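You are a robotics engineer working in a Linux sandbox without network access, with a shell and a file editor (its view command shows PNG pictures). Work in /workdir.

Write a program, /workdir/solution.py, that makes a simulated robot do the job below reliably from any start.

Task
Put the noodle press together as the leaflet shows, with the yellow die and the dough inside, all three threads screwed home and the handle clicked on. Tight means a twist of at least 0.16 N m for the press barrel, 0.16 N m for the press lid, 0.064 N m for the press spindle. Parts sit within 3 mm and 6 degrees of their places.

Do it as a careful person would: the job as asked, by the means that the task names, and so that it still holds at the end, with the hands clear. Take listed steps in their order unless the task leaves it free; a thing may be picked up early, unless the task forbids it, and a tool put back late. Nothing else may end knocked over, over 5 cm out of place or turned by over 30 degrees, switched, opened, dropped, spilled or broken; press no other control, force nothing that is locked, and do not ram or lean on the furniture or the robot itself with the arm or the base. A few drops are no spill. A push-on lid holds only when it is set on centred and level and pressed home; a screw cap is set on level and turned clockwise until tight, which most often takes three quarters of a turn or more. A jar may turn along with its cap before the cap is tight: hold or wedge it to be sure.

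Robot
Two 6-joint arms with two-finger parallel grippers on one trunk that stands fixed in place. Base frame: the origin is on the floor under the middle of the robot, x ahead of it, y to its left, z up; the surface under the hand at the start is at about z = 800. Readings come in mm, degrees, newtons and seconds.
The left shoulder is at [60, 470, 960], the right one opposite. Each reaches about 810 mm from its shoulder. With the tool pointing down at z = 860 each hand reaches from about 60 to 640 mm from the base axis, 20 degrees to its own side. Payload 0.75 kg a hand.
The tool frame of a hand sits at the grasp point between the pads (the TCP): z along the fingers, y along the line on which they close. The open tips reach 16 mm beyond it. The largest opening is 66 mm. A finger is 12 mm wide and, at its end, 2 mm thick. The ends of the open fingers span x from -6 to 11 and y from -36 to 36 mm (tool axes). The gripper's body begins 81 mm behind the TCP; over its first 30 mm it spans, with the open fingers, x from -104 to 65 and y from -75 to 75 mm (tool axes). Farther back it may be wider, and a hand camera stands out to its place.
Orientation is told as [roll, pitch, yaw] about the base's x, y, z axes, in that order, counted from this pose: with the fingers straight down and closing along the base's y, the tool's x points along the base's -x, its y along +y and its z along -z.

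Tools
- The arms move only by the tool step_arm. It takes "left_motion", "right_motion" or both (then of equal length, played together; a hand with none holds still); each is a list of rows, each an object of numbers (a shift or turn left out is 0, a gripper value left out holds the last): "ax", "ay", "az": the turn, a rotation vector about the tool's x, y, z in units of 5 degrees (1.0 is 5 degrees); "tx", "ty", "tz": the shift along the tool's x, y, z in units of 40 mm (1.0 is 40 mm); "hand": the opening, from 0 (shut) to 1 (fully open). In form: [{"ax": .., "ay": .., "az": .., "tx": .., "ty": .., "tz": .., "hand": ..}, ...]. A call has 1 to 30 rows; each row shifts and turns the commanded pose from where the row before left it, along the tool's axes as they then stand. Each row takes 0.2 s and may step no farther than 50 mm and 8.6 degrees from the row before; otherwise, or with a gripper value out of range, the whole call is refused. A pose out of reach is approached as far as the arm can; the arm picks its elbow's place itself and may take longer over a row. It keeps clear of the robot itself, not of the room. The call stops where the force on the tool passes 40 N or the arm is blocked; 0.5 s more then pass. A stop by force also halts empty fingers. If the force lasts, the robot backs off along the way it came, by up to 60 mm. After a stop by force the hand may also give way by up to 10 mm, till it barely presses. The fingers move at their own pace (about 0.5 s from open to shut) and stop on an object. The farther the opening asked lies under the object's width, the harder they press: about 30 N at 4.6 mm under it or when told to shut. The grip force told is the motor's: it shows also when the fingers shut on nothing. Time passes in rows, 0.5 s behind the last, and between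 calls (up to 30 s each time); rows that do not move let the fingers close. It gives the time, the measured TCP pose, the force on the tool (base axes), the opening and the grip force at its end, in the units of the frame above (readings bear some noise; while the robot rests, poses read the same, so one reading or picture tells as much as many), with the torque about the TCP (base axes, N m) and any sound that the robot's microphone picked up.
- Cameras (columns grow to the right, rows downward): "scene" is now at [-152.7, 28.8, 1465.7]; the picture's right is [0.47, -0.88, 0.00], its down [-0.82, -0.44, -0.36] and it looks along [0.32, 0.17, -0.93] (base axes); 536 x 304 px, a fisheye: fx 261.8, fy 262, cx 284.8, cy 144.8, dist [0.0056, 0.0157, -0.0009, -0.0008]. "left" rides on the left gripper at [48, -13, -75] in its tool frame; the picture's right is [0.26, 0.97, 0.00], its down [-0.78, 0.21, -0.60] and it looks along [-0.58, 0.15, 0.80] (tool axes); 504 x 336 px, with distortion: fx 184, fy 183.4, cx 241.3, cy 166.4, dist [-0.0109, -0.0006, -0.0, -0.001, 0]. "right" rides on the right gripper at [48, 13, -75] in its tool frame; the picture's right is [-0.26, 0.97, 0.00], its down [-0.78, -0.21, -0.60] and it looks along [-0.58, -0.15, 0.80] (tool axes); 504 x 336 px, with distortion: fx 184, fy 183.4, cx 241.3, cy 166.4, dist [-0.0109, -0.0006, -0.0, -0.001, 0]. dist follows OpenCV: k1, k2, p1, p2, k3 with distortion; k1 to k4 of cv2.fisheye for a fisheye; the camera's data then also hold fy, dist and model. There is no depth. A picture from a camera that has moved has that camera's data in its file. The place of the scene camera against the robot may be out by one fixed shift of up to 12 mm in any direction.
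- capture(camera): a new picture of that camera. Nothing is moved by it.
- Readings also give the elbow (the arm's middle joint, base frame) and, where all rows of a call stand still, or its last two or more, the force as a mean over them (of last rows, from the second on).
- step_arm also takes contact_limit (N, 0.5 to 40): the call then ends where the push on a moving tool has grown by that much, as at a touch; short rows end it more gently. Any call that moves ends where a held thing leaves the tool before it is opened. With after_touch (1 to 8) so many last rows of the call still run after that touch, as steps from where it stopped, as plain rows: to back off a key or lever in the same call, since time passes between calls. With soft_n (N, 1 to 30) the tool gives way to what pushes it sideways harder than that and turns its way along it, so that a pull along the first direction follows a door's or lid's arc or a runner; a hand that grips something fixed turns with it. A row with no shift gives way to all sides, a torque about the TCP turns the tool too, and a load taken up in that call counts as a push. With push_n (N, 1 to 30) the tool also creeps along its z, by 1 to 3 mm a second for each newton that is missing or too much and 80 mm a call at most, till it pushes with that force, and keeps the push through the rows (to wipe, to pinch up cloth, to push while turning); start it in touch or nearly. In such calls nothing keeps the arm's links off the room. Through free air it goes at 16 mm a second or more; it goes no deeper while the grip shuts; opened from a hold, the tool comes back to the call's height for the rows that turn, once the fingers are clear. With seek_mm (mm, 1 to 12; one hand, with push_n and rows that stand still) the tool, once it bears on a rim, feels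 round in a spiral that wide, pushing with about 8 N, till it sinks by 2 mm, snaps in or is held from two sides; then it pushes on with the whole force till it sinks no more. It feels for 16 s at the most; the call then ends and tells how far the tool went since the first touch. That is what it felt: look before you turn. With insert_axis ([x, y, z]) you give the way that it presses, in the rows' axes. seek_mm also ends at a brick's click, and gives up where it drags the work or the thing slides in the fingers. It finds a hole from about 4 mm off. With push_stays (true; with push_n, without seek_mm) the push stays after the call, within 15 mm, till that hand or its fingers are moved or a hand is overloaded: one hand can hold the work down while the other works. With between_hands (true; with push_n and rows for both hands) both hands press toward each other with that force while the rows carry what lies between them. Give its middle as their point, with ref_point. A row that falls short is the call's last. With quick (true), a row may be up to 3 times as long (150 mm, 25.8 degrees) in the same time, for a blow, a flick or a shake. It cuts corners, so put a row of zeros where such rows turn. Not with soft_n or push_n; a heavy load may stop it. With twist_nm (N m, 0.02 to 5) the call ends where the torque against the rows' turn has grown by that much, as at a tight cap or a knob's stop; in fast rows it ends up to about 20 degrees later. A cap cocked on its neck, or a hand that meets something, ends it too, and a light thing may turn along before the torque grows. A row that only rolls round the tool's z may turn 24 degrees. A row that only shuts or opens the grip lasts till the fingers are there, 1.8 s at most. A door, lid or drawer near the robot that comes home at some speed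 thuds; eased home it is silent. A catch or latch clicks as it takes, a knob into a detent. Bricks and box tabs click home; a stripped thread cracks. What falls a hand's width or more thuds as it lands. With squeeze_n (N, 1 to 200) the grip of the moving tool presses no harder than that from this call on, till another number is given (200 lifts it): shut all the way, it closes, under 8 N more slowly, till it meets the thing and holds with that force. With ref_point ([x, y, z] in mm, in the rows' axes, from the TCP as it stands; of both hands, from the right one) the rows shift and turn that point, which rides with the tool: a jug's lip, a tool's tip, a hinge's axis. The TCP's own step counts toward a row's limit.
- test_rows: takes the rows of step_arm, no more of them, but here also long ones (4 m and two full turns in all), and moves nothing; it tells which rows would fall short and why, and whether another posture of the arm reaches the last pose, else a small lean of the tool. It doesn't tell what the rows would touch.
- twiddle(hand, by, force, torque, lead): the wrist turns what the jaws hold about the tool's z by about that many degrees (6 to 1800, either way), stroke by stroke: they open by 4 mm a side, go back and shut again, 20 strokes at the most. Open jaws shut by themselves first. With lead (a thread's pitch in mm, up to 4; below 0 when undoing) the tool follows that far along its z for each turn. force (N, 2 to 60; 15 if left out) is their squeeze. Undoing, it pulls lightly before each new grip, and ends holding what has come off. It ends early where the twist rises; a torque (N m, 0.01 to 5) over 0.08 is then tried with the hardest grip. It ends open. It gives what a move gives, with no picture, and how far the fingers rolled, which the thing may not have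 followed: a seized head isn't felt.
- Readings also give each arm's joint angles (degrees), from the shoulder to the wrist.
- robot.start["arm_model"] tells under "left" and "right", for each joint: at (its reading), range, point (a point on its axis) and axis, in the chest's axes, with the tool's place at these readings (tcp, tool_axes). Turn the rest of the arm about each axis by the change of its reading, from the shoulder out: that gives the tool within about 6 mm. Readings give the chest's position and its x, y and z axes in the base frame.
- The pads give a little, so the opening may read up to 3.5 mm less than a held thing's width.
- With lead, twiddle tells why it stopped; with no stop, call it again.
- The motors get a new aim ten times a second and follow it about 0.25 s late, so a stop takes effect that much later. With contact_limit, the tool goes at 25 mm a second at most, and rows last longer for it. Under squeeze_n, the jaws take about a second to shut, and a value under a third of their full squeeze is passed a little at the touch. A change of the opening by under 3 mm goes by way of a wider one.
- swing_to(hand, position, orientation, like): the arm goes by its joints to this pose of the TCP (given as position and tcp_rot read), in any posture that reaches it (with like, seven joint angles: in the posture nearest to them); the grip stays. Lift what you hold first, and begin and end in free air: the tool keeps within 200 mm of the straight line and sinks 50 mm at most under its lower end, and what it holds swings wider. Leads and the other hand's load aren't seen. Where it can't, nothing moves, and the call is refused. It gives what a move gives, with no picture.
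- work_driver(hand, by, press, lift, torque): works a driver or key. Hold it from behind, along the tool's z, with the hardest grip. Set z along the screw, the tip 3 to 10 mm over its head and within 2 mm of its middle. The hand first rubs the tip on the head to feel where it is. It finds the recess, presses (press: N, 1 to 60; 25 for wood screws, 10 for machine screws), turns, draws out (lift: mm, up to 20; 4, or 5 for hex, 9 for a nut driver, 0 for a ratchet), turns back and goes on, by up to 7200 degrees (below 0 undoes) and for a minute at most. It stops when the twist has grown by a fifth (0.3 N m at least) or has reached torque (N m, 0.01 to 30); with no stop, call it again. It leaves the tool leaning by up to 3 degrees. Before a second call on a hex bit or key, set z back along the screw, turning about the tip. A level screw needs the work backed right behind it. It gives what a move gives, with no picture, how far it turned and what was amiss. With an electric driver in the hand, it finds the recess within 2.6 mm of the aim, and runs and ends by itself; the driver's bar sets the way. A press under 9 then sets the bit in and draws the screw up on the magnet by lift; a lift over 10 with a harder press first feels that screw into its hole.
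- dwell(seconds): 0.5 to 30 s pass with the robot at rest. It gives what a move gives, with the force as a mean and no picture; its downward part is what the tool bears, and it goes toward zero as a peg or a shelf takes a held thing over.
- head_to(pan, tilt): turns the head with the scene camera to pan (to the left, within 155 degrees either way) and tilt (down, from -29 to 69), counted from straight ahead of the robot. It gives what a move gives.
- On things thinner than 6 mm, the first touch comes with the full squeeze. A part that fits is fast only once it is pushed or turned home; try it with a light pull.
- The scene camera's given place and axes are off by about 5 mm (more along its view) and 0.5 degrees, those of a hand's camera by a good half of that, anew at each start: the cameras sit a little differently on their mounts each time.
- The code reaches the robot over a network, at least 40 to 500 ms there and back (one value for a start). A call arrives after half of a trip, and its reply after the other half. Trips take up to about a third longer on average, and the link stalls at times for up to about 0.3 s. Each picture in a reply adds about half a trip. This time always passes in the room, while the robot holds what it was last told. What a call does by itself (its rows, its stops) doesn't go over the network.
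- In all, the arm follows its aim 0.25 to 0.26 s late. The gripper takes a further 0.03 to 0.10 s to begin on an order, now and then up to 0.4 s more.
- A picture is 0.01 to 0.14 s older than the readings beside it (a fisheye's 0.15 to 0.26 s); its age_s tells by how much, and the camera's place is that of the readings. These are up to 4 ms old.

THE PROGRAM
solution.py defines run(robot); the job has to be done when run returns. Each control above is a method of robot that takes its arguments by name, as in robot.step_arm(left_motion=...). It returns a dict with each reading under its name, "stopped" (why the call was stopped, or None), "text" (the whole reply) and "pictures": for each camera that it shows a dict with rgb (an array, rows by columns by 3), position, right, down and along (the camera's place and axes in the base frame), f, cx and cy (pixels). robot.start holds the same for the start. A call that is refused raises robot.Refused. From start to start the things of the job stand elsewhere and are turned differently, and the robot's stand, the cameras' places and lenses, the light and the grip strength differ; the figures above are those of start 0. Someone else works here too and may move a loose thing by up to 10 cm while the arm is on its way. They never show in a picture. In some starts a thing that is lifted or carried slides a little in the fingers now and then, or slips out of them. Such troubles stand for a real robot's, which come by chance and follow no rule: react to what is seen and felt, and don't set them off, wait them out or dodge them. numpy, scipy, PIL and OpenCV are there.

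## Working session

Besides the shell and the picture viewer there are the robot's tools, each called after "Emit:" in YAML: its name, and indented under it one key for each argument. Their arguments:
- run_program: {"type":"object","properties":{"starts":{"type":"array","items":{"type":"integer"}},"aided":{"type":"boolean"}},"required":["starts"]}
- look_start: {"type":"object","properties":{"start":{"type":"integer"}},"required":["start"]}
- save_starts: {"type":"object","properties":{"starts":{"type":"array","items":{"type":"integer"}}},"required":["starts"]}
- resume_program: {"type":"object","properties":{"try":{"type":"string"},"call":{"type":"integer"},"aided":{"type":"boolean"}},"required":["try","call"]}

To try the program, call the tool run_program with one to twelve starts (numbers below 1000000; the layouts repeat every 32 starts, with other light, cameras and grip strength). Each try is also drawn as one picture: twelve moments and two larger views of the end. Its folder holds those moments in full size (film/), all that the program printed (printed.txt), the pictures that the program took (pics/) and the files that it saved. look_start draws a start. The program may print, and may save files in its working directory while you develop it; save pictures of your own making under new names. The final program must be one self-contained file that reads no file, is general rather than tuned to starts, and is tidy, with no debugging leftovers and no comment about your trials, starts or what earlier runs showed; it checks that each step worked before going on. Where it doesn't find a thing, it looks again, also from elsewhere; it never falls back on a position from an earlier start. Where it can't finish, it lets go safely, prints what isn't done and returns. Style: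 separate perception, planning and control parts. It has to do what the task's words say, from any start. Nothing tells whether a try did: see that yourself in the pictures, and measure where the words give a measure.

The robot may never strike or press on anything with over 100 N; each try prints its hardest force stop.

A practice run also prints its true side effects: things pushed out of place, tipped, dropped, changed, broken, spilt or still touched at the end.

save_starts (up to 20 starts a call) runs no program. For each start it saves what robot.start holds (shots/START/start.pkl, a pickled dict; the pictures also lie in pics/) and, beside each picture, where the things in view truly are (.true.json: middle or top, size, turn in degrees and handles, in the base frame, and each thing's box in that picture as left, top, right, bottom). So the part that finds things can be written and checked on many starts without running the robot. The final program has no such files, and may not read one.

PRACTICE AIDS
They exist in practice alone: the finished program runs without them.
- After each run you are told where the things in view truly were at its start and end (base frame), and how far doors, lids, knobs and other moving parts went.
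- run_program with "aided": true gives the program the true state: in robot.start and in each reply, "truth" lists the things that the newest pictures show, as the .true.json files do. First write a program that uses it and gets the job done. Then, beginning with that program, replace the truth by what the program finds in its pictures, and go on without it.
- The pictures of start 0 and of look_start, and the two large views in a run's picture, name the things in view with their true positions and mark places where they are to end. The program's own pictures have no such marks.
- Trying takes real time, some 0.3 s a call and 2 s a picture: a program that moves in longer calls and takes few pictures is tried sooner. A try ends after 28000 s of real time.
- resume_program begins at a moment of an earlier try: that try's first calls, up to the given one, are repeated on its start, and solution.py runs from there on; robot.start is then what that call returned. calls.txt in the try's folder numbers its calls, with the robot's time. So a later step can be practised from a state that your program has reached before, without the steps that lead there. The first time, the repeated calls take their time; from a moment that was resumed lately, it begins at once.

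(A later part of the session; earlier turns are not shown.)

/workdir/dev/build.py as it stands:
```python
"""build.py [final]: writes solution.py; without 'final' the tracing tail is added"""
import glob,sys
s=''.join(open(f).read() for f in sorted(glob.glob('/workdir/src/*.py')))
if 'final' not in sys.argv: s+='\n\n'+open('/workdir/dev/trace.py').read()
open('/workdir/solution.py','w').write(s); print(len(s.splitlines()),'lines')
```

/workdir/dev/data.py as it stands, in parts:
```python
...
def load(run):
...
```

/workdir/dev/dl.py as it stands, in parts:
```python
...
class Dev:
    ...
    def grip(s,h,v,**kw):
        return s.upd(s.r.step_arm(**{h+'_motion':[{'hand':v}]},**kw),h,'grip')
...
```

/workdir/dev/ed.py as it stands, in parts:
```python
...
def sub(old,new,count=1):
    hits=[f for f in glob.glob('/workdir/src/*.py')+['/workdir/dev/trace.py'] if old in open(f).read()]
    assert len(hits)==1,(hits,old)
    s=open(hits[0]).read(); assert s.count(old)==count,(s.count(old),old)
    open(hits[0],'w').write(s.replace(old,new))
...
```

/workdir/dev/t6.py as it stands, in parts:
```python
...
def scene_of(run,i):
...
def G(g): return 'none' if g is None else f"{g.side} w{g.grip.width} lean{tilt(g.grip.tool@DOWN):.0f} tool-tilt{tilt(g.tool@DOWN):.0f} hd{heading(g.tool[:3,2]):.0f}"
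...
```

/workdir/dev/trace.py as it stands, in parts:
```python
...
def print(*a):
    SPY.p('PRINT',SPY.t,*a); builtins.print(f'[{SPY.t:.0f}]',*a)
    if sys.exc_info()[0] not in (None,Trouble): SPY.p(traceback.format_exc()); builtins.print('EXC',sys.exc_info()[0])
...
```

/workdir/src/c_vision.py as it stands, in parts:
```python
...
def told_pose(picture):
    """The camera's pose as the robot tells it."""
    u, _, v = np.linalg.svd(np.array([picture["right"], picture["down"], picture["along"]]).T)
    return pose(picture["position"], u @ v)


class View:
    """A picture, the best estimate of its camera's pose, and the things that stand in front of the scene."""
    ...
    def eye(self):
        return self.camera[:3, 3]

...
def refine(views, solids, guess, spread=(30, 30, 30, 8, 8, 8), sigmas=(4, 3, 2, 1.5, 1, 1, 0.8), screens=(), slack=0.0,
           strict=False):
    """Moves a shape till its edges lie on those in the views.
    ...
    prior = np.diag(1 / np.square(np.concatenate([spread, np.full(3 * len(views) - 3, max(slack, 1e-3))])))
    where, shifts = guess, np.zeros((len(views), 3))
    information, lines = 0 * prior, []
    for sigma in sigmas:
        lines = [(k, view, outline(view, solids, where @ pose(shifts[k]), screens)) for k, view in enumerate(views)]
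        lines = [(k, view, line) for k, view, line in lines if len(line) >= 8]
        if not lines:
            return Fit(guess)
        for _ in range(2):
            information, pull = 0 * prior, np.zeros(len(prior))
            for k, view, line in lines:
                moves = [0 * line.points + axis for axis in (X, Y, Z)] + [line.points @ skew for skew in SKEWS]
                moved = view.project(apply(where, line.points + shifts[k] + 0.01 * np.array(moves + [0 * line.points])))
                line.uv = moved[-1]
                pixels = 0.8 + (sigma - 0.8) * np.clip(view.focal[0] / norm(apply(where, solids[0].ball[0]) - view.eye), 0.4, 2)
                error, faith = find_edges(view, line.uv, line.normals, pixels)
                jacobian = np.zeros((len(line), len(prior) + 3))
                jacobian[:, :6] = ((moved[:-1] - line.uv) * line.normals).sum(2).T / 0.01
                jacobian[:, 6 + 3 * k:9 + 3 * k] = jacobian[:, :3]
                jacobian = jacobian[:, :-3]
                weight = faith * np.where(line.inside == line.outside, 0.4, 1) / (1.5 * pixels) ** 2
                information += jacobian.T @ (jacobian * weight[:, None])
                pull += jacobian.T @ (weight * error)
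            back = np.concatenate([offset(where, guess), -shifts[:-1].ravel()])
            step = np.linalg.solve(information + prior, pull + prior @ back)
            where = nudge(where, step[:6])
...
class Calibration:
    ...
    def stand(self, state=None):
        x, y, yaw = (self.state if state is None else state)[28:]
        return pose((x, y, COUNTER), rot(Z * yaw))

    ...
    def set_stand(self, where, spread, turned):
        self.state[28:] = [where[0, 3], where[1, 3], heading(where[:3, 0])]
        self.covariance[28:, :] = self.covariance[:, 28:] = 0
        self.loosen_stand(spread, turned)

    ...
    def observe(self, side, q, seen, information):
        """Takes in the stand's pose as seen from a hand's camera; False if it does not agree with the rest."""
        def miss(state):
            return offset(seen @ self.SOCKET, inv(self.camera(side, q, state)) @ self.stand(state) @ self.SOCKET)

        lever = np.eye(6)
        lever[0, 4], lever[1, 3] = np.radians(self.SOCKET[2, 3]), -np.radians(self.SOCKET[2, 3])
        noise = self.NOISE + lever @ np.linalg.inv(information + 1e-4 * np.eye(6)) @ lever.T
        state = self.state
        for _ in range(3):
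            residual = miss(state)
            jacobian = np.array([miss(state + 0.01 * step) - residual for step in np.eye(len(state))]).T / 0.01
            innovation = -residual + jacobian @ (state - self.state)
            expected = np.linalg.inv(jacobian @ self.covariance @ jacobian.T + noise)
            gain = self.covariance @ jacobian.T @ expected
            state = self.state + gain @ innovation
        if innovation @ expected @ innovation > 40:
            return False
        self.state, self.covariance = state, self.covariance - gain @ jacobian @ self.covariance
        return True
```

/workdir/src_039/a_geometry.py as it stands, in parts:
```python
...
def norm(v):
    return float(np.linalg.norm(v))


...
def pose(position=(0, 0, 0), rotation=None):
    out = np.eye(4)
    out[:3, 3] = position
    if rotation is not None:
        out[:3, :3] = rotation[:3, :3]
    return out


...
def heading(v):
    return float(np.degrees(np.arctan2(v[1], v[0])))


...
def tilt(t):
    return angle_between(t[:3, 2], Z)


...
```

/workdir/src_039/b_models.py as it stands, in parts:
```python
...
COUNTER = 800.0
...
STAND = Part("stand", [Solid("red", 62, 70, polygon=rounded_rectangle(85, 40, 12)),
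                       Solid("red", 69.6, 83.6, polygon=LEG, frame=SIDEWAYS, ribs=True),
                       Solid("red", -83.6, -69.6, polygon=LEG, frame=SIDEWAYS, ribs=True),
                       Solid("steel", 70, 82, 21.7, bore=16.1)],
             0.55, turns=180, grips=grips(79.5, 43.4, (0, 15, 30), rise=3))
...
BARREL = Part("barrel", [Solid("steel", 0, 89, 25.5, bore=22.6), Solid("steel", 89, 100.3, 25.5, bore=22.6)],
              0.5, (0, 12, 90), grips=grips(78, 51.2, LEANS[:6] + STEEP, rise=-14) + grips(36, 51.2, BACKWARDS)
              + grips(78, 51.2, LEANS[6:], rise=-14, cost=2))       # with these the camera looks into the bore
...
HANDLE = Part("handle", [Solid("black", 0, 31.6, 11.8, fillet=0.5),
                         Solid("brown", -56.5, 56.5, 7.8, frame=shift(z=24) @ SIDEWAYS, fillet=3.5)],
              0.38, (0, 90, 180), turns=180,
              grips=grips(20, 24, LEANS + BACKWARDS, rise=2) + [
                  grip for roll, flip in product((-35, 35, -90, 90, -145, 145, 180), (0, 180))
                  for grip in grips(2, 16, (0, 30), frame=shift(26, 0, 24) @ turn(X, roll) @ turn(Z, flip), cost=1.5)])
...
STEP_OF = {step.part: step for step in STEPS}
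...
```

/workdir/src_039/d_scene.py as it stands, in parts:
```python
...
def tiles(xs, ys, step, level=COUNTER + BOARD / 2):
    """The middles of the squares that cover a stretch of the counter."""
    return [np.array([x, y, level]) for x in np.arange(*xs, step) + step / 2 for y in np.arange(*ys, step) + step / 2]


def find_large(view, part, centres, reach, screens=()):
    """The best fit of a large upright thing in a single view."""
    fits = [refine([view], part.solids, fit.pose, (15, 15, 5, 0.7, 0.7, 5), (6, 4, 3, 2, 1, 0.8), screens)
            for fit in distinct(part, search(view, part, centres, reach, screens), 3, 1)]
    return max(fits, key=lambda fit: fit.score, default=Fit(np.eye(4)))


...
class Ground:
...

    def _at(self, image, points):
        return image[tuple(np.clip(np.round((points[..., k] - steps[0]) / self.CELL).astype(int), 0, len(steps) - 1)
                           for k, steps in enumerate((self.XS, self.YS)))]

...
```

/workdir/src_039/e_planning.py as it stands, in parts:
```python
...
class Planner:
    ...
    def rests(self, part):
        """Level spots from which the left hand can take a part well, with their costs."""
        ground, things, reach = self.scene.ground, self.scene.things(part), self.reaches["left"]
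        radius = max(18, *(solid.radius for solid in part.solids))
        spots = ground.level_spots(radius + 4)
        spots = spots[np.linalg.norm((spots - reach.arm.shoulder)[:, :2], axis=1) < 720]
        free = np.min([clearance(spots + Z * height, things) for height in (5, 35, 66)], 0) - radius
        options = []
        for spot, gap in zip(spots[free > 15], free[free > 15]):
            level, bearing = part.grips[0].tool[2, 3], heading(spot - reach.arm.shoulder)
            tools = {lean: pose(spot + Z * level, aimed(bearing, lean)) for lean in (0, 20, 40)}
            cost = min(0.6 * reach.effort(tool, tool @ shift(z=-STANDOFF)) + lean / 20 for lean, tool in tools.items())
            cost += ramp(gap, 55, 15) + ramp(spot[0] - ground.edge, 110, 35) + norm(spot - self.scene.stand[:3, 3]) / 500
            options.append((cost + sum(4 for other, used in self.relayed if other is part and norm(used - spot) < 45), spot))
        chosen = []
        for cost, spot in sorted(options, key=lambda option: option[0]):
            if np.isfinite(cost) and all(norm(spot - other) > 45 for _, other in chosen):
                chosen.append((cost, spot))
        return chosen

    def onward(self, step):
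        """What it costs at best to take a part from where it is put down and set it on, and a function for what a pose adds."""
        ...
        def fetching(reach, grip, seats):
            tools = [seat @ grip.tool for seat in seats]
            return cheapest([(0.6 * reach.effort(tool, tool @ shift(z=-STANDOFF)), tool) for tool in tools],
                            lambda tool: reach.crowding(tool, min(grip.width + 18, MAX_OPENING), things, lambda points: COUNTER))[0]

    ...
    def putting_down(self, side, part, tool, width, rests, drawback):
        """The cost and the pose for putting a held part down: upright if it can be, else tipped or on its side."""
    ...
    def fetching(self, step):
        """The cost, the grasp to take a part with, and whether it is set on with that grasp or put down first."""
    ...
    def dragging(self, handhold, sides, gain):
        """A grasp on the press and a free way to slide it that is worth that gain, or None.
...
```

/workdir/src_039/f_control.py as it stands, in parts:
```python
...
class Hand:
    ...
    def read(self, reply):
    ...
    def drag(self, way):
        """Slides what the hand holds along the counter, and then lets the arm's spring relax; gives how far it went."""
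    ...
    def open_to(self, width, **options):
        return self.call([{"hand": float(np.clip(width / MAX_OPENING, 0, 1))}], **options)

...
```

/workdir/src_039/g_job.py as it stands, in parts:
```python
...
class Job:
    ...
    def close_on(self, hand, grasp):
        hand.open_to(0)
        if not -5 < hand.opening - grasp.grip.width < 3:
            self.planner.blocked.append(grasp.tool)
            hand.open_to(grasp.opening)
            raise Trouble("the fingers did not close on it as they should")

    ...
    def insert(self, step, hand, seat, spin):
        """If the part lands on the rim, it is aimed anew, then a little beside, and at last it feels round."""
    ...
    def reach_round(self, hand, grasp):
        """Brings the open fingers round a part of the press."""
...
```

```bash
cd /workdir/dev && cat > t40.py <<'E'
from sh import *
import json
d='/workdir/runs/039_start1017/pics/'
for n in ('050','053','056','062','066','069','071','074','088','090','093'):
    j=json.load(open(d+n+'_left.json')); j['rgb']=cv2.imread(d+n+'_left.png')[...,::-1].copy()
    v=View(j,told_pose(j))
    f=find_large(v,STAND,tiles((360,520),(40,180),80,COUNTER),60,[])
    f=refine([v],STAND.solids,f.pose)
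    print(n,round(f.score,2),f.pose[:3,3].round(0),round(heading(f.pose[:3,0])))
E
time python3 t40.py
```

```text
050 0.9 [492.  65. 801.] -91
053 0.57 [476.  68. 785.] -91
056 0.9 [488.  67. 802.] -91
062 0.76 [480.  57. 798.] -92
066 0.81 [443. 116. 798.] -95
069 0.75 [445. 114. 798.] 85
071 0.73 [445. 117. 796.] 85
074 0.82 [445. 118. 797.] -95
088 0.86 [369. 165. 796.] -96
090 0.69 [372. 166. 792.] -96
093 0.68 [379. 153. 800.] 83
real	0m13.508s
user	0m23.996s
sys	0m0.332s
```

```bash
cd /workdir && sed -n 360,408p src/e_planning.py; grep -h -A14 "^dragging" runs/03[3-8]*/log.txt | grep "dragging\|find_press" | cut -c1-150 | head -30
```

```text
            seats = [shift(x, y, COUNTER) @ turn(Z, bearing) @ spin for spin in self.TURNS[::12 if part is HANDLE else 2]]
            return cheapest(ways, lambda way: fetching(*way, seats))[0]

        def more(where):
            bearing = 15 * round(heading(where[:3, 0]) / 15) % 180 * (part is HANDLE)
            return min(6, taking(*np.round(part.middle(where)[:2]), bearing) - least) if tilt(where) < 60 else 6

        return least, more

    def putting_down(self, side, part, tool, width, rests, drawback):
        """The cost and the pose for putting a held part down: upright if it can be, else tipped or on its side."""
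        across = unit(tool[:3, 1] * [1, 1, 0])
        spans = [norm(spot - self.reaches[side].arm.shoulder) for _, spot in rests]
        rests = sorted([(cost + 2 * ramp(span, 600, 760), spot) for (cost, spot), span in zip(rests, spans) if span < 760],
                       key=lambda rest: rest[0])
        tipping = np.degrees(np.arctan2(np.hypot(*part.skin[part.skin[:, 2] < 1, :2].T).max(), part.height / 2))
        goals = []
        for angle in (0, 15, -15, 30, -30, 45, -45, 90, -90, 135, -135, 180):
            posture = turn(across, angle) @ shift(z=-part.height / 2)
            posture = shift(z=-part.lowest(posture)) @ posture
            cost = abs(angle) / 12 if abs(angle) < tipping - 8 else 4 * part.squat if abs(angle) == 90 else 9
            if -0.3 > (posture @ tool)[2, 2]:
                goals += [(cost + more, pose(spot) @ posture) for more, spot in rests[:14 if angle == 0 else 4]]
        return self.placing(side, part, tool, width, goals, 30, drawback)

    def relay(self, step):
        """The best grasp for bringing a part to a better place, and the cost of the whole way."""
        part, rests, (least, more) = step.part, self.rests(step.part), self.onward(step)
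        cost, grasp = self.grasp(part, lambda side, grip: 2 if changes_hands(part, grip.tool) else
                                 self.putting_down(side, part, grip.tool, grip.width, rests, more)[0])
        return cost + least, grasp

    def handing(self, step, side, load):
        """The pose in which a hand holds its part out, and the other hand's grasp in the part's frame; or None."""
        giver, taker = sorted(self.reaches.values(), key=lambda reach: reach.side != side)
        gripper, obstacles, holds = placed(fingers(load.width) + PALM, inv(load.pose)), self.scene.obstacles(), []
        for grip in step.part.grips[:5]:
            onward = grip.cost + min(self.setting_on(taker.side, step, grip.tool, grip.width)[0], 5)
            for grasp in (Grasp(taker.side, spin, grip) for spin in self.TURNS):
                if (gap := clearance(apply(grasp.tool, gripper_skin(2 * round(grasp.opening / 2))), gripper).min()) > 3:
                    holds.append((onward + 3 * ramp(gap, 16, 3), grasp))
        least = min((cost for cost, _ in holds), default=0)
        holds = [(cost - least, grasp) for cost, grasp in holds if cost < least + 1.5]

        def poised(reach, tool, opening, carried=None):
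            effort = reach.effort(tool, tool @ shift(z=-STANDOFF), tool @ shift(z=-OUTLOOK))
            return effort if np.isfinite(effort) and reach.gap(reach.joints(tool), opening, obstacles, carried) > 30 else np.inf

        def taking(tool):
dragging now 9.25 by [-12.5  47.5   0. ] 2.63 left w43.4 lean0 tool-tilt0 hd0 across0.00 cpu1.1
find_press s0.93 sh0.79 d[-0.5  0.4  0.2 -0.4  0.1  0.1] at[432.4  66.7] y-90.0 T[435  70 841] t0 y-90 z0 
dragging now 2.56 stay 
dragging now 2.56 stay 
find_press s0.87 sh0.57 d[-0.3  0.5  0.  -0.2 -0.4 -0. ] at[419.  113.4] y-93.3 T[421 116 841] t0 y-93 z0 
find_press s0.89 sh0.53 d[ 0.2  0.1  0.6 -0.2 -0.2 -0. ] at[419.5 113.4] y-93.3 T[421 116 841] t0 y-93 z0 
dragging now 2.67 stay 
dragging now 2.63 stay 
dragging now 2.61 stay 
dragging now 2.61 stay 
find_press s0.81 sh0.24 d[-0.4  0.7  0.5 -0.3 -0.5 -0.2] at[419.7 113.5] y-93.8 T[422 117 841] t0 y-94 z0 
find_press s0.84 sh0.23 d[ 0.2 -0.2 -0.9  0.7  0.1  0. ] at[419.9 113.6] y-93.9 T[422 117 841] t0 y-94 z0 
dragging now 2.93 by [-47.5  12.5   0. ] 0.48 right w51.2 lean45 tool-tilt45 hd69 across0.10 cpu1.2
find_press s0.80 sh0.69 d[ 1.3 -1.   0.  -0.3 -0.3 -0.1] at[423.5 114.6] y-95.7 T[425 118 841] t0 y-96 z0 
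dragging now 1.77 stay 
dragging now 1.77 stay 
find_press s0.79 sh0.66 d[-1.   0.4  0.1  0.3 -0.1  0.1] at[407.3 108.1] y-100.9 T[409 111 841] t0 y-101 z0 
find_press s0.79 sh0.68 d[ 0.1  0.3  0.3  0.4 -0.1  0.1] at[407.8 109. ] y-100.9 T[409 111 841] t0 y-101 z0 
dragging now 1.81 stay cpu1.9
dragging now 1.50 stay 
dragging now 1.50 stay 
find_press s0.79 sh0.48 d[-0.7  0.6  0.5 -0.2 -0.8 -0.2] at[404.  186.2] y-76.1 T[407 185 841] t0 y-77 z0 
find_press s0.79 sh0.43 d[ 0.2  0.3  0.5 -0.4 -0.2 -0. ] at[404.5 186.6] y-76.2 T[407 185 841] t0 y-77 z0 
dragging now 1.50 stay 
dragging now 1.50 stay 
dragging now 1.50 stay 
dragging now 1.50 stay 
find_press s0.79 sh0.48 d[1.1 0.8 0.6 0.7 0.6 0.1] at[405.1 187. ] y-76.3 T[407 185 841] t0 y-77 z0 
find_press s0.81 sh0.48 d[ 1.  -0.3  0.   0.8  0.7  0.1] at[405.9 186.8] y-76.3 T[407 185 841] t0 y-77 z0 
dragging now 1.50 stay 
```

```bash
cd /workdir && python3 - <<'E'
import sys
sys.path.insert(0,'/workdir/dev')
from ed import *
sub('''        for _ in range(2):
            if step.part is BARREL or not (plan := self.planner.dragging(handhold, sides, gain)):
                break
            grasp, way = plan
            hand = self.body.hand(grasp.side)
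            self.reach_round(hand, grasp)
            self.close_on(hand, grasp)
            self.calibration.set_stand(pose(hand.drag(way)) @ self.scene.stand, 5, 4)
            hand.open_to(grasp.opening)
''','''        for _ in range(3):
            if step.part is BARREL or not (plan := self.planner.dragging(handhold, sides, gain)):
                break
            grasp, way = plan
            hand, start = self.body.hand(grasp.side), self.scene.stand[:3, 3]
            self.reach_round(hand, grasp)
            if norm(self.scene.stand[:3, 3] - start) < 12:      # else it has been moved, and needs another way
                self.close_on(hand, grasp)
                self.calibration.set_stand(pose(hand.drag(way)) @ self.scene.stand, 5, 4)
                hand.open_to(grasp.opening)
''')
sub('''    def _at(self, image, points):
''','''    def on_paper(self, spot):
        """Whether a level spot is on the baking paper, which is as bright as the boards and lies behind them."""
        return spot[2] > COUNTER and spot[0] > self.edge + 240

    def _at(self, image, points):
''')
sub('''            options.append((cost + sum(4 for other''','''            cost += 8 * ground.on_paper(spot)       # the loose sheet may come along with a part
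            options.append((cost + sum(4 for other''')
E
cat dev/ed.py | head -30; grep -n "def stand" -A 6 src/*.py | head -30; grep -n "def resting_place" -A 14 src/e_planning.py; grep -n "def fetching(self" -A 16 src/e_planning.py; grep -h "resting_place\|putting_down" runs/033_start114/log.txt runs/038_start209/log.txt | cut -c1-200
```

```text
import glob
def sub(old,new,count=1):
    hits=[f for f in glob.glob('/workdir/src/*.py')+['/workdir/dev/trace.py'] if old in open(f).read()]
    assert len(hits)==1,(hits,old)
    s=open(hits[0]).read(); assert s.count(old)==count,(s.count(old),old)
    open(hits[0],'w').write(s.replace(old,new))
def between(a,b,new):
    hits=[f for f in glob.glob('/workdir/src/*.py') if a in open(f).read()]
    assert len(hits)==1,(hits,a)
    s=open(hits[0]).read(); assert s.count(a)==1,a; i=s.index(a); j=s.index(b,i) if b else len(s)
    open(hits[0],'w').write(s[:i]+new+s[j:])
src/c_vision.py:460:    def stand(self, state=None):
src/c_vision.py-461-        x, y, yaw = (self.state if state is None else state)[28:]
src/c_vision.py-462-        return pose((x, y, COUNTER), rot(Z * yaw))
src/c_vision.py-463-
src/c_vision.py-464-    def set_mount(self, side, step, information):
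src/c_vision.py-465-        slots = np.arange(len(self.state))[self.SLOTS[side]][8:]
src/c_vision.py-466-        self.state[slots] = step
--
src/d_scene.py:146:    def stand(self):
src/d_scene.py-147-        return self.calibration.stand()
src/d_scene.py-148-
src/d_scene.py-149-    def landmark(self):
src/d_scene.py-150-        """The stand and what is fast on it, in the stand's frame."""
src/d_scene.py-151-        return STAND.solids + [solid for part in self.fast for solid in placed(part.solids, self.fitted[part])]
src/d_scene.py-152-
--
src/e_planning.py:257:    def standoff(self, grasp):
src/e_planning.py-258-        """How far back along the tool's axis an approach begins: well clear of the things, if the arm reaches that far."""
src/e_planning.py-259-        tools = {back: grasp.tool @ shift(z=-back) for back in (8, 20, 28, 35, STANDOFF, 60, 75)}
src/e_planning.py-260-        backs = [back for back, tool in tools.items() if self.reaches[grasp.side].joints(tool) is not None]
src/e_planning.py-261-        skin, things = gripper_skin(2 * round(grasp.opening / 2)), self.scene.things()
src/e_planning.py-262-        return max(backs, key=lambda back: (back >= STANDOFF, min(clearance(apply(tools[back], skin), things).min(), 22)), default=0)
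src/e_planning.py-263-
428:    def resting_place(self, side, load):
429-        """Where to put a held part down; failing a better place, where it was picked up."""
430-        _, drawback = self.onward(STEP_OF[load.part])
431-        _, where = self.putting_down(side, load.part, inv(load.pose), load.width, self.rests(load.part), drawback)
432-        return load.origin if where is None else where
433-
434-    def turning(self, part, plain):
435-        """The grasp for turning a part on the press from above, with the wrist wound back, or None.
436-
437-        A slight lean spares a stretched arm.
438-        """
439-        reach = self.reaches["left"]
440-        seat = self.scene.stand @ shift(z=self.scene.fitted[part][2, 3])
441-        upright = pose(plain.tool[2, 3] * Z, plain.tool)
442-        sideways = np.cross(unit((seat[:3, 3] - reach.arm.shoulder) * [1, 1, 0]), Z) @ seat[:3, :3]
419:    def fetching(self, step):
420-        """The cost, the grasp to take a part with, and whether it is set on with that grasp or put down first."""
421-        cost, grasp = self.direct(step)
422-        if cost > 3.5:
423-            roundabout, detour = self.relay(step)
424-            if roundabout + 1 < cost:
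425-                return roundabout + 1, detour, False
426-        return cost, grasp, True
427-
428-    def resting_place(self, side, load):
429-        """Where to put a held part down; failing a better place, where it was picked up."""
430-        _, drawback = self.onward(STEP_OF[load.part])
431-        _, where = self.putting_down(side, load.part, inv(load.pose), load.width, self.rests(load.part), drawback)
432-        return load.origin if where is None else where
433-
434-    def turning(self, part, plain):
435-        """The grasp for turning a part on the press from above, with the wrist wound back, or None.
resting_place [492.   44.  825.8] t0 cpu7.7
resting_place [492.  152.  860.1] t0 cpu3.7
```

```bash
cd /workdir && python3 dev/build.py && ls -d runs/0[2-3]*_start* | python3 -c "
import sys
for l in sys.stdin:
    l=l.strip(); n=int(l.split('start')[1].split('_')[0])
    if n%32 in(21,17,18): print(l,n%32,end='; ')
"; echo; grep -n -B3 -A3 "resting_place" runs/033_start114/log.txt runs/038_start209/log.txt | cut -c1-220; grep -n "fetching\|resting" runs/03[0-8]_start{21,117,149}/log.txt 2>/dev/null | cut -c1-200
```

```text
2780 lines
runs/021_start21 21; runs/023_start17 17; runs/024_start17 17; runs/026_start18 18; runs/030_start21 21; runs/033_start113 17; runs/033_start114 18; runs/033_start117 21; runs/035_start145 17; runs/035_start146 18; runs/038_start209 17; runs/038_start210 18; runs/039_start1013 21; 
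runs/033_start114/log.txt-692-  #459 capture right 108
runs/033_start114/log.txt-693-refit_held handle s0.62 sh0.92 d[ 0.5 -0.8  0.1 -1.5  0.3 -0.2] [ 438.1 -214.9  866.1] t2 T[ 434 -217  864] t0 y105 z48 
runs/033_start114/log.txt-694-> put_down 
runs/033_start114/log.txt:695:resting_place [492.   44.  825.8] t0 cpu7.7
runs/033_start114/log.txt-696-route 3 cpu0.5
runs/033_start114/log.txt-697-  #460 960.3 step {'right_m': 30} [486.5, 36.8, 960.0] [6.6, -38.8, 67.7] F [-0.5, -0.5, 0.1] T [-0.03, 0.03, 0.05] o 22.6 32.9  
runs/033_start114/log.txt-698-  #461 962.0 step {'right_m': 5} [486.1, 35.1, 869.0] [6.6, -38.9, 67.7] F [0.5, 0.0, 1.3] T [-0.09, 0.08, 0.06] o 22.6 32.9  
--
runs/038_start209/log.txt-162-  #104 capture left 33
runs/038_start209/log.txt-163-refit_held barrel s0.72 sh0.97 d[-1.1 -0.   0.4  0.2  1.6  0.1] [572.9   0.3 890.2] t2 T[568  -6 891] t1 y25 z40 
runs/038_start209/log.txt-164-> put_down 
runs/038_start209/log.txt:165:resting_place [492.  152.  860.1] t0 cpu3.7
runs/038_start209/log.txt-166-route 5 cpu1.8
runs/038_start209/log.txt-167-  #105 258.7 step {'left_mo': 30} [434.1, 177.0, 1012.5] [-5.2, -42.9, 47.8] F [-2.8, 5.4, -2.1] T [-0.1, 0.02, -0.04] o 51.1 33.0  
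runs/038_start209/log.txt-168-  #106 261.6 step {'left_mo': 11} [487.9, 137.4, 919.4] [-4.7, -42.9, 47.4] F [0.2, -1.2, 0.7] T [0.03, 0.08, 0.12] o 51.1 33.3  
runs/030_start21/log.txt:657:resting_place [ 348.  -112.   825.8] t0 cpu8.2
runs/030_start21/log.txt:697:resting_place [360.  308.  825.8] t0 cpu4.8
runs/033_start117/log.txt:655:resting_place [ 300.  -124.   825.8] t0 cpu6.3
```

```bash
cd /workdir/dev && cat > t41.py <<'E'
from t6 import *
import sys
for run,i,part in (('033_start114',106,HANDLE),('038_start209',31,BARREL),('033_start117',None,HANDLE),('030_start21',None,HANDLE)):
    if i is None:
        L=open(f'/workdir/runs/{run}/log.txt').read().split('\n'); k=next(k for k,l in enumerate(L) if l.startswith('resting_place'))
        i=[int(l.split()[-1]) for l in L[:k] if ' capture ' in l][-3]
    sc,pl,S=scene_of(run,i)
    print(run,i,'edge',sc.ground.edge,'stand',sc.stand[:2,3].round(),'part',sc.places.get(part,np.eye(4))[:3,3].round())
    for flag in (0,1):
        if not flag: sc.ground.on_paper=lambda s:False
        else: del sc.ground.on_paper
        r=pl.rests(part); print('  ',[(round(c,1),s[:2].astype(int).tolist(),int(s[2])) for c,s in r[:8]],len(r))
        step=STEP_OF[part]; c,g,d=pl.fetching(step); print('   fetch',round(c,1),G(g),d)
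        if g and not d:
            _,dr=pl.onward(step); c,w=pl.putting_down(g.side,part,g.grip.tool,g.grip.width,r,dr); print('   rest',round(c,1),None if w is None else (w[:3,3].round(),round(tilt(w))))
E
time python3 t41.py
```

```text
033_start114 106 edge 192.0 stand [337.  70.] part [ 436. -215.  801.]
   [(np.float64(0.4), [492, 140], 810), (np.float64(0.6), [300, 368], 810), (np.float64(0.7), [492, 92], 810), (np.float64(0.9), [312, 500], 800), (np.float64(1.0), [312, 548], 800), (np.float64(1.1), [312, 596], 800), (np.float64(1.1), [540, 152], 810), (np.float64(1.1), [312, 644], 800)] 34
   fetch 8.6 right w24 lean30 tool-tilt30 hd-75 True
   [(np.float64(0.6), [300, 368], 810), (np.float64(0.9), [312, 500], 800), (np.float64(1.0), [312, 548], 800), (np.float64(1.1), [312, 596], 800), (np.float64(1.1), [312, 644], 800), (np.float64(1.2), [384, 188], 800), (np.float64(1.2), [348, 692], 800), (np.float64(1.3), [252, 356], 810)] 34
   fetch 8.6 right w24 lean30 tool-tilt30 hd-75 True
038_start209 31 edge 192.0 stand [291.  56.] part [574.  -1. 801.]
   [(np.float64(0.5), [492, 152], 810), (np.float64(0.8), [336, 284], 810), (np.float64(1.0), [312, 572], 800), (np.float64(1.1), [348, 332], 810), (np.float64(1.1), [408, 164], 800), (np.float64(1.1), [348, 380], 810), (np.float64(1.1), [312, 620], 800), (np.float64(1.2), [324, 668], 800)] 21
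   fetch 3.4 left w51.2 lean40 tool-tilt40 hd-10 False
   rest 1.0 (array([492., 152., 810.]), 0)
   [(np.float64(0.8), [336, 284], 810), (np.float64(1.0), [312, 572], 800), (np.float64(1.1), [348, 332], 810), (np.float64(1.1), [408, 164], 800), (np.float64(1.1), [348, 380], 810), (np.float64(1.1), [312, 620], 800), (np.float64(1.2), [324, 668], 800), (np.float64(1.5), [264, 548], 800)] 21
   fetch 3.5 left w51.2 lean40 tool-tilt40 hd-10 False
   rest 1.0 (array([336., 284., 810.]), 0)
033_start117 99 edge 196.0 stand [318. 110.] part [ 369. -286.  799.]
   [(np.float64(0.4), [492, 152], 810), (np.float64(0.4), [360, 308], 810), (np.float64(0.5), [420, 128], 800), (np.float64(0.5), [492, 200], 810), (np.float64(0.5), [348, 356], 810), (np.float64(0.6), [312, 392], 810), (np.float64(0.6), [540, 188], 810), (np.float64(0.7), [336, 440], 810)] 32
   fetch 6.7 right w24 lean0 tool-tilt9 hd69 False
   rest 3.7 (array([ 300., -124.,  810.]), 0)
   [(np.float64(0.4), [360, 308], 810), (np.float64(0.5), [420, 128], 800), (np.float64(0.5), [348, 356], 810), (np.float64(0.6), [312, 392], 810), (np.float64(0.7), [336, 440], 810), (np.float64(0.9), [324, 536], 800), (np.float64(0.9), [324, 584], 800), (np.float64(1.0), [420, 224], 800)] 32
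   fetch 6.7 right w24 lean0 tool-tilt9 hd69 False
   rest 3.7 (array([ 300., -124.,  810.]), 0)
030_start21 100 edge 192.0 stand [320. 108.] part [ 369. -291.  796.]
   [(np.float64(0.4), [492, 176], 810), (np.float64(0.4), [360, 308], 810), (np.float64(0.5), [420, 128], 800), (np.float64(0.5), [336, 356], 810), (np.float64(0.6), [540, 188], 810), (np.float64(0.6), [324, 404], 810), (np.float64(0.7), [348, 452], 810), (np.float64(0.9), [324, 536], 800)] 31
   fetch 6.9 right w24 lean0 tool-tilt0 hd146 False
   rest 4.3 (array([ 348., -112.,  810.]), 0)
   [(np.float64(0.4), [360, 308], 810), (np.float64(0.5), [420, 128], 800), (np.float64(0.5), [336, 356], 810), (np.float64(0.6), [324, 404], 810), (np.float64(0.7), [348, 452], 810), (np.float64(0.9), [324, 536], 800), (np.float64(0.9), [276, 392], 810), (np.float64(1.0), [324, 584], 800)] 31
   fetch 6.9 right w24 lean0 tool-tilt0 hd146 False
   rest 4.3 (array([ 348., -112.,  810.]), 0)
real	3m32.458s
user	3m31.024s
sys	0m1.552s
```

```bash
cd /workdir && python3 dev/build.py final && diff final_039.py solution.py; python3 -c "import ast;ast.parse(open('solution.py').read())" && cp solution.py final_041.py && rm -rf src_041 && cp -r src src_041 && md5sum solution.py
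```

```text
2675 lines
1156a1157,1160
>     def on_paper(self, spot):
>         """Whether a level spot is on the baking paper, which is as bright as the boards and lies behind them."""
>         return spot[2] > COUNTER and spot[0] > self.edge + 240
> 
1629a1634
>             cost += 8 * ground.on_paper(spot)       # the loose sheet may come along with a part
2638c2643
<         for _ in range(2):
---
>         for _ in range(3):
2642c2647
<             hand = self.body.hand(grasp.side)
---
>             hand, start = self.body.hand(grasp.side), self.scene.stand[:3, 3]
2644,2646c2649,2652
<             self.close_on(hand, grasp)
<             self.calibration.set_stand(pose(hand.drag(way)) @ self.scene.stand, 5, 4)
<             hand.open_to(grasp.opening)
---
>             if norm(self.scene.stand[:3, 3] - start) < 12:      # else it has been moved, and needs another way
>                 self.close_on(hand, grasp)
>                 self.calibration.set_stand(pose(hand.drag(way)) @ self.scene.stand, 5, 4)
>                 hand.open_to(grasp.opening)
d5b757114eb55bec065f8e2b4d3de2d0  solution.py
```

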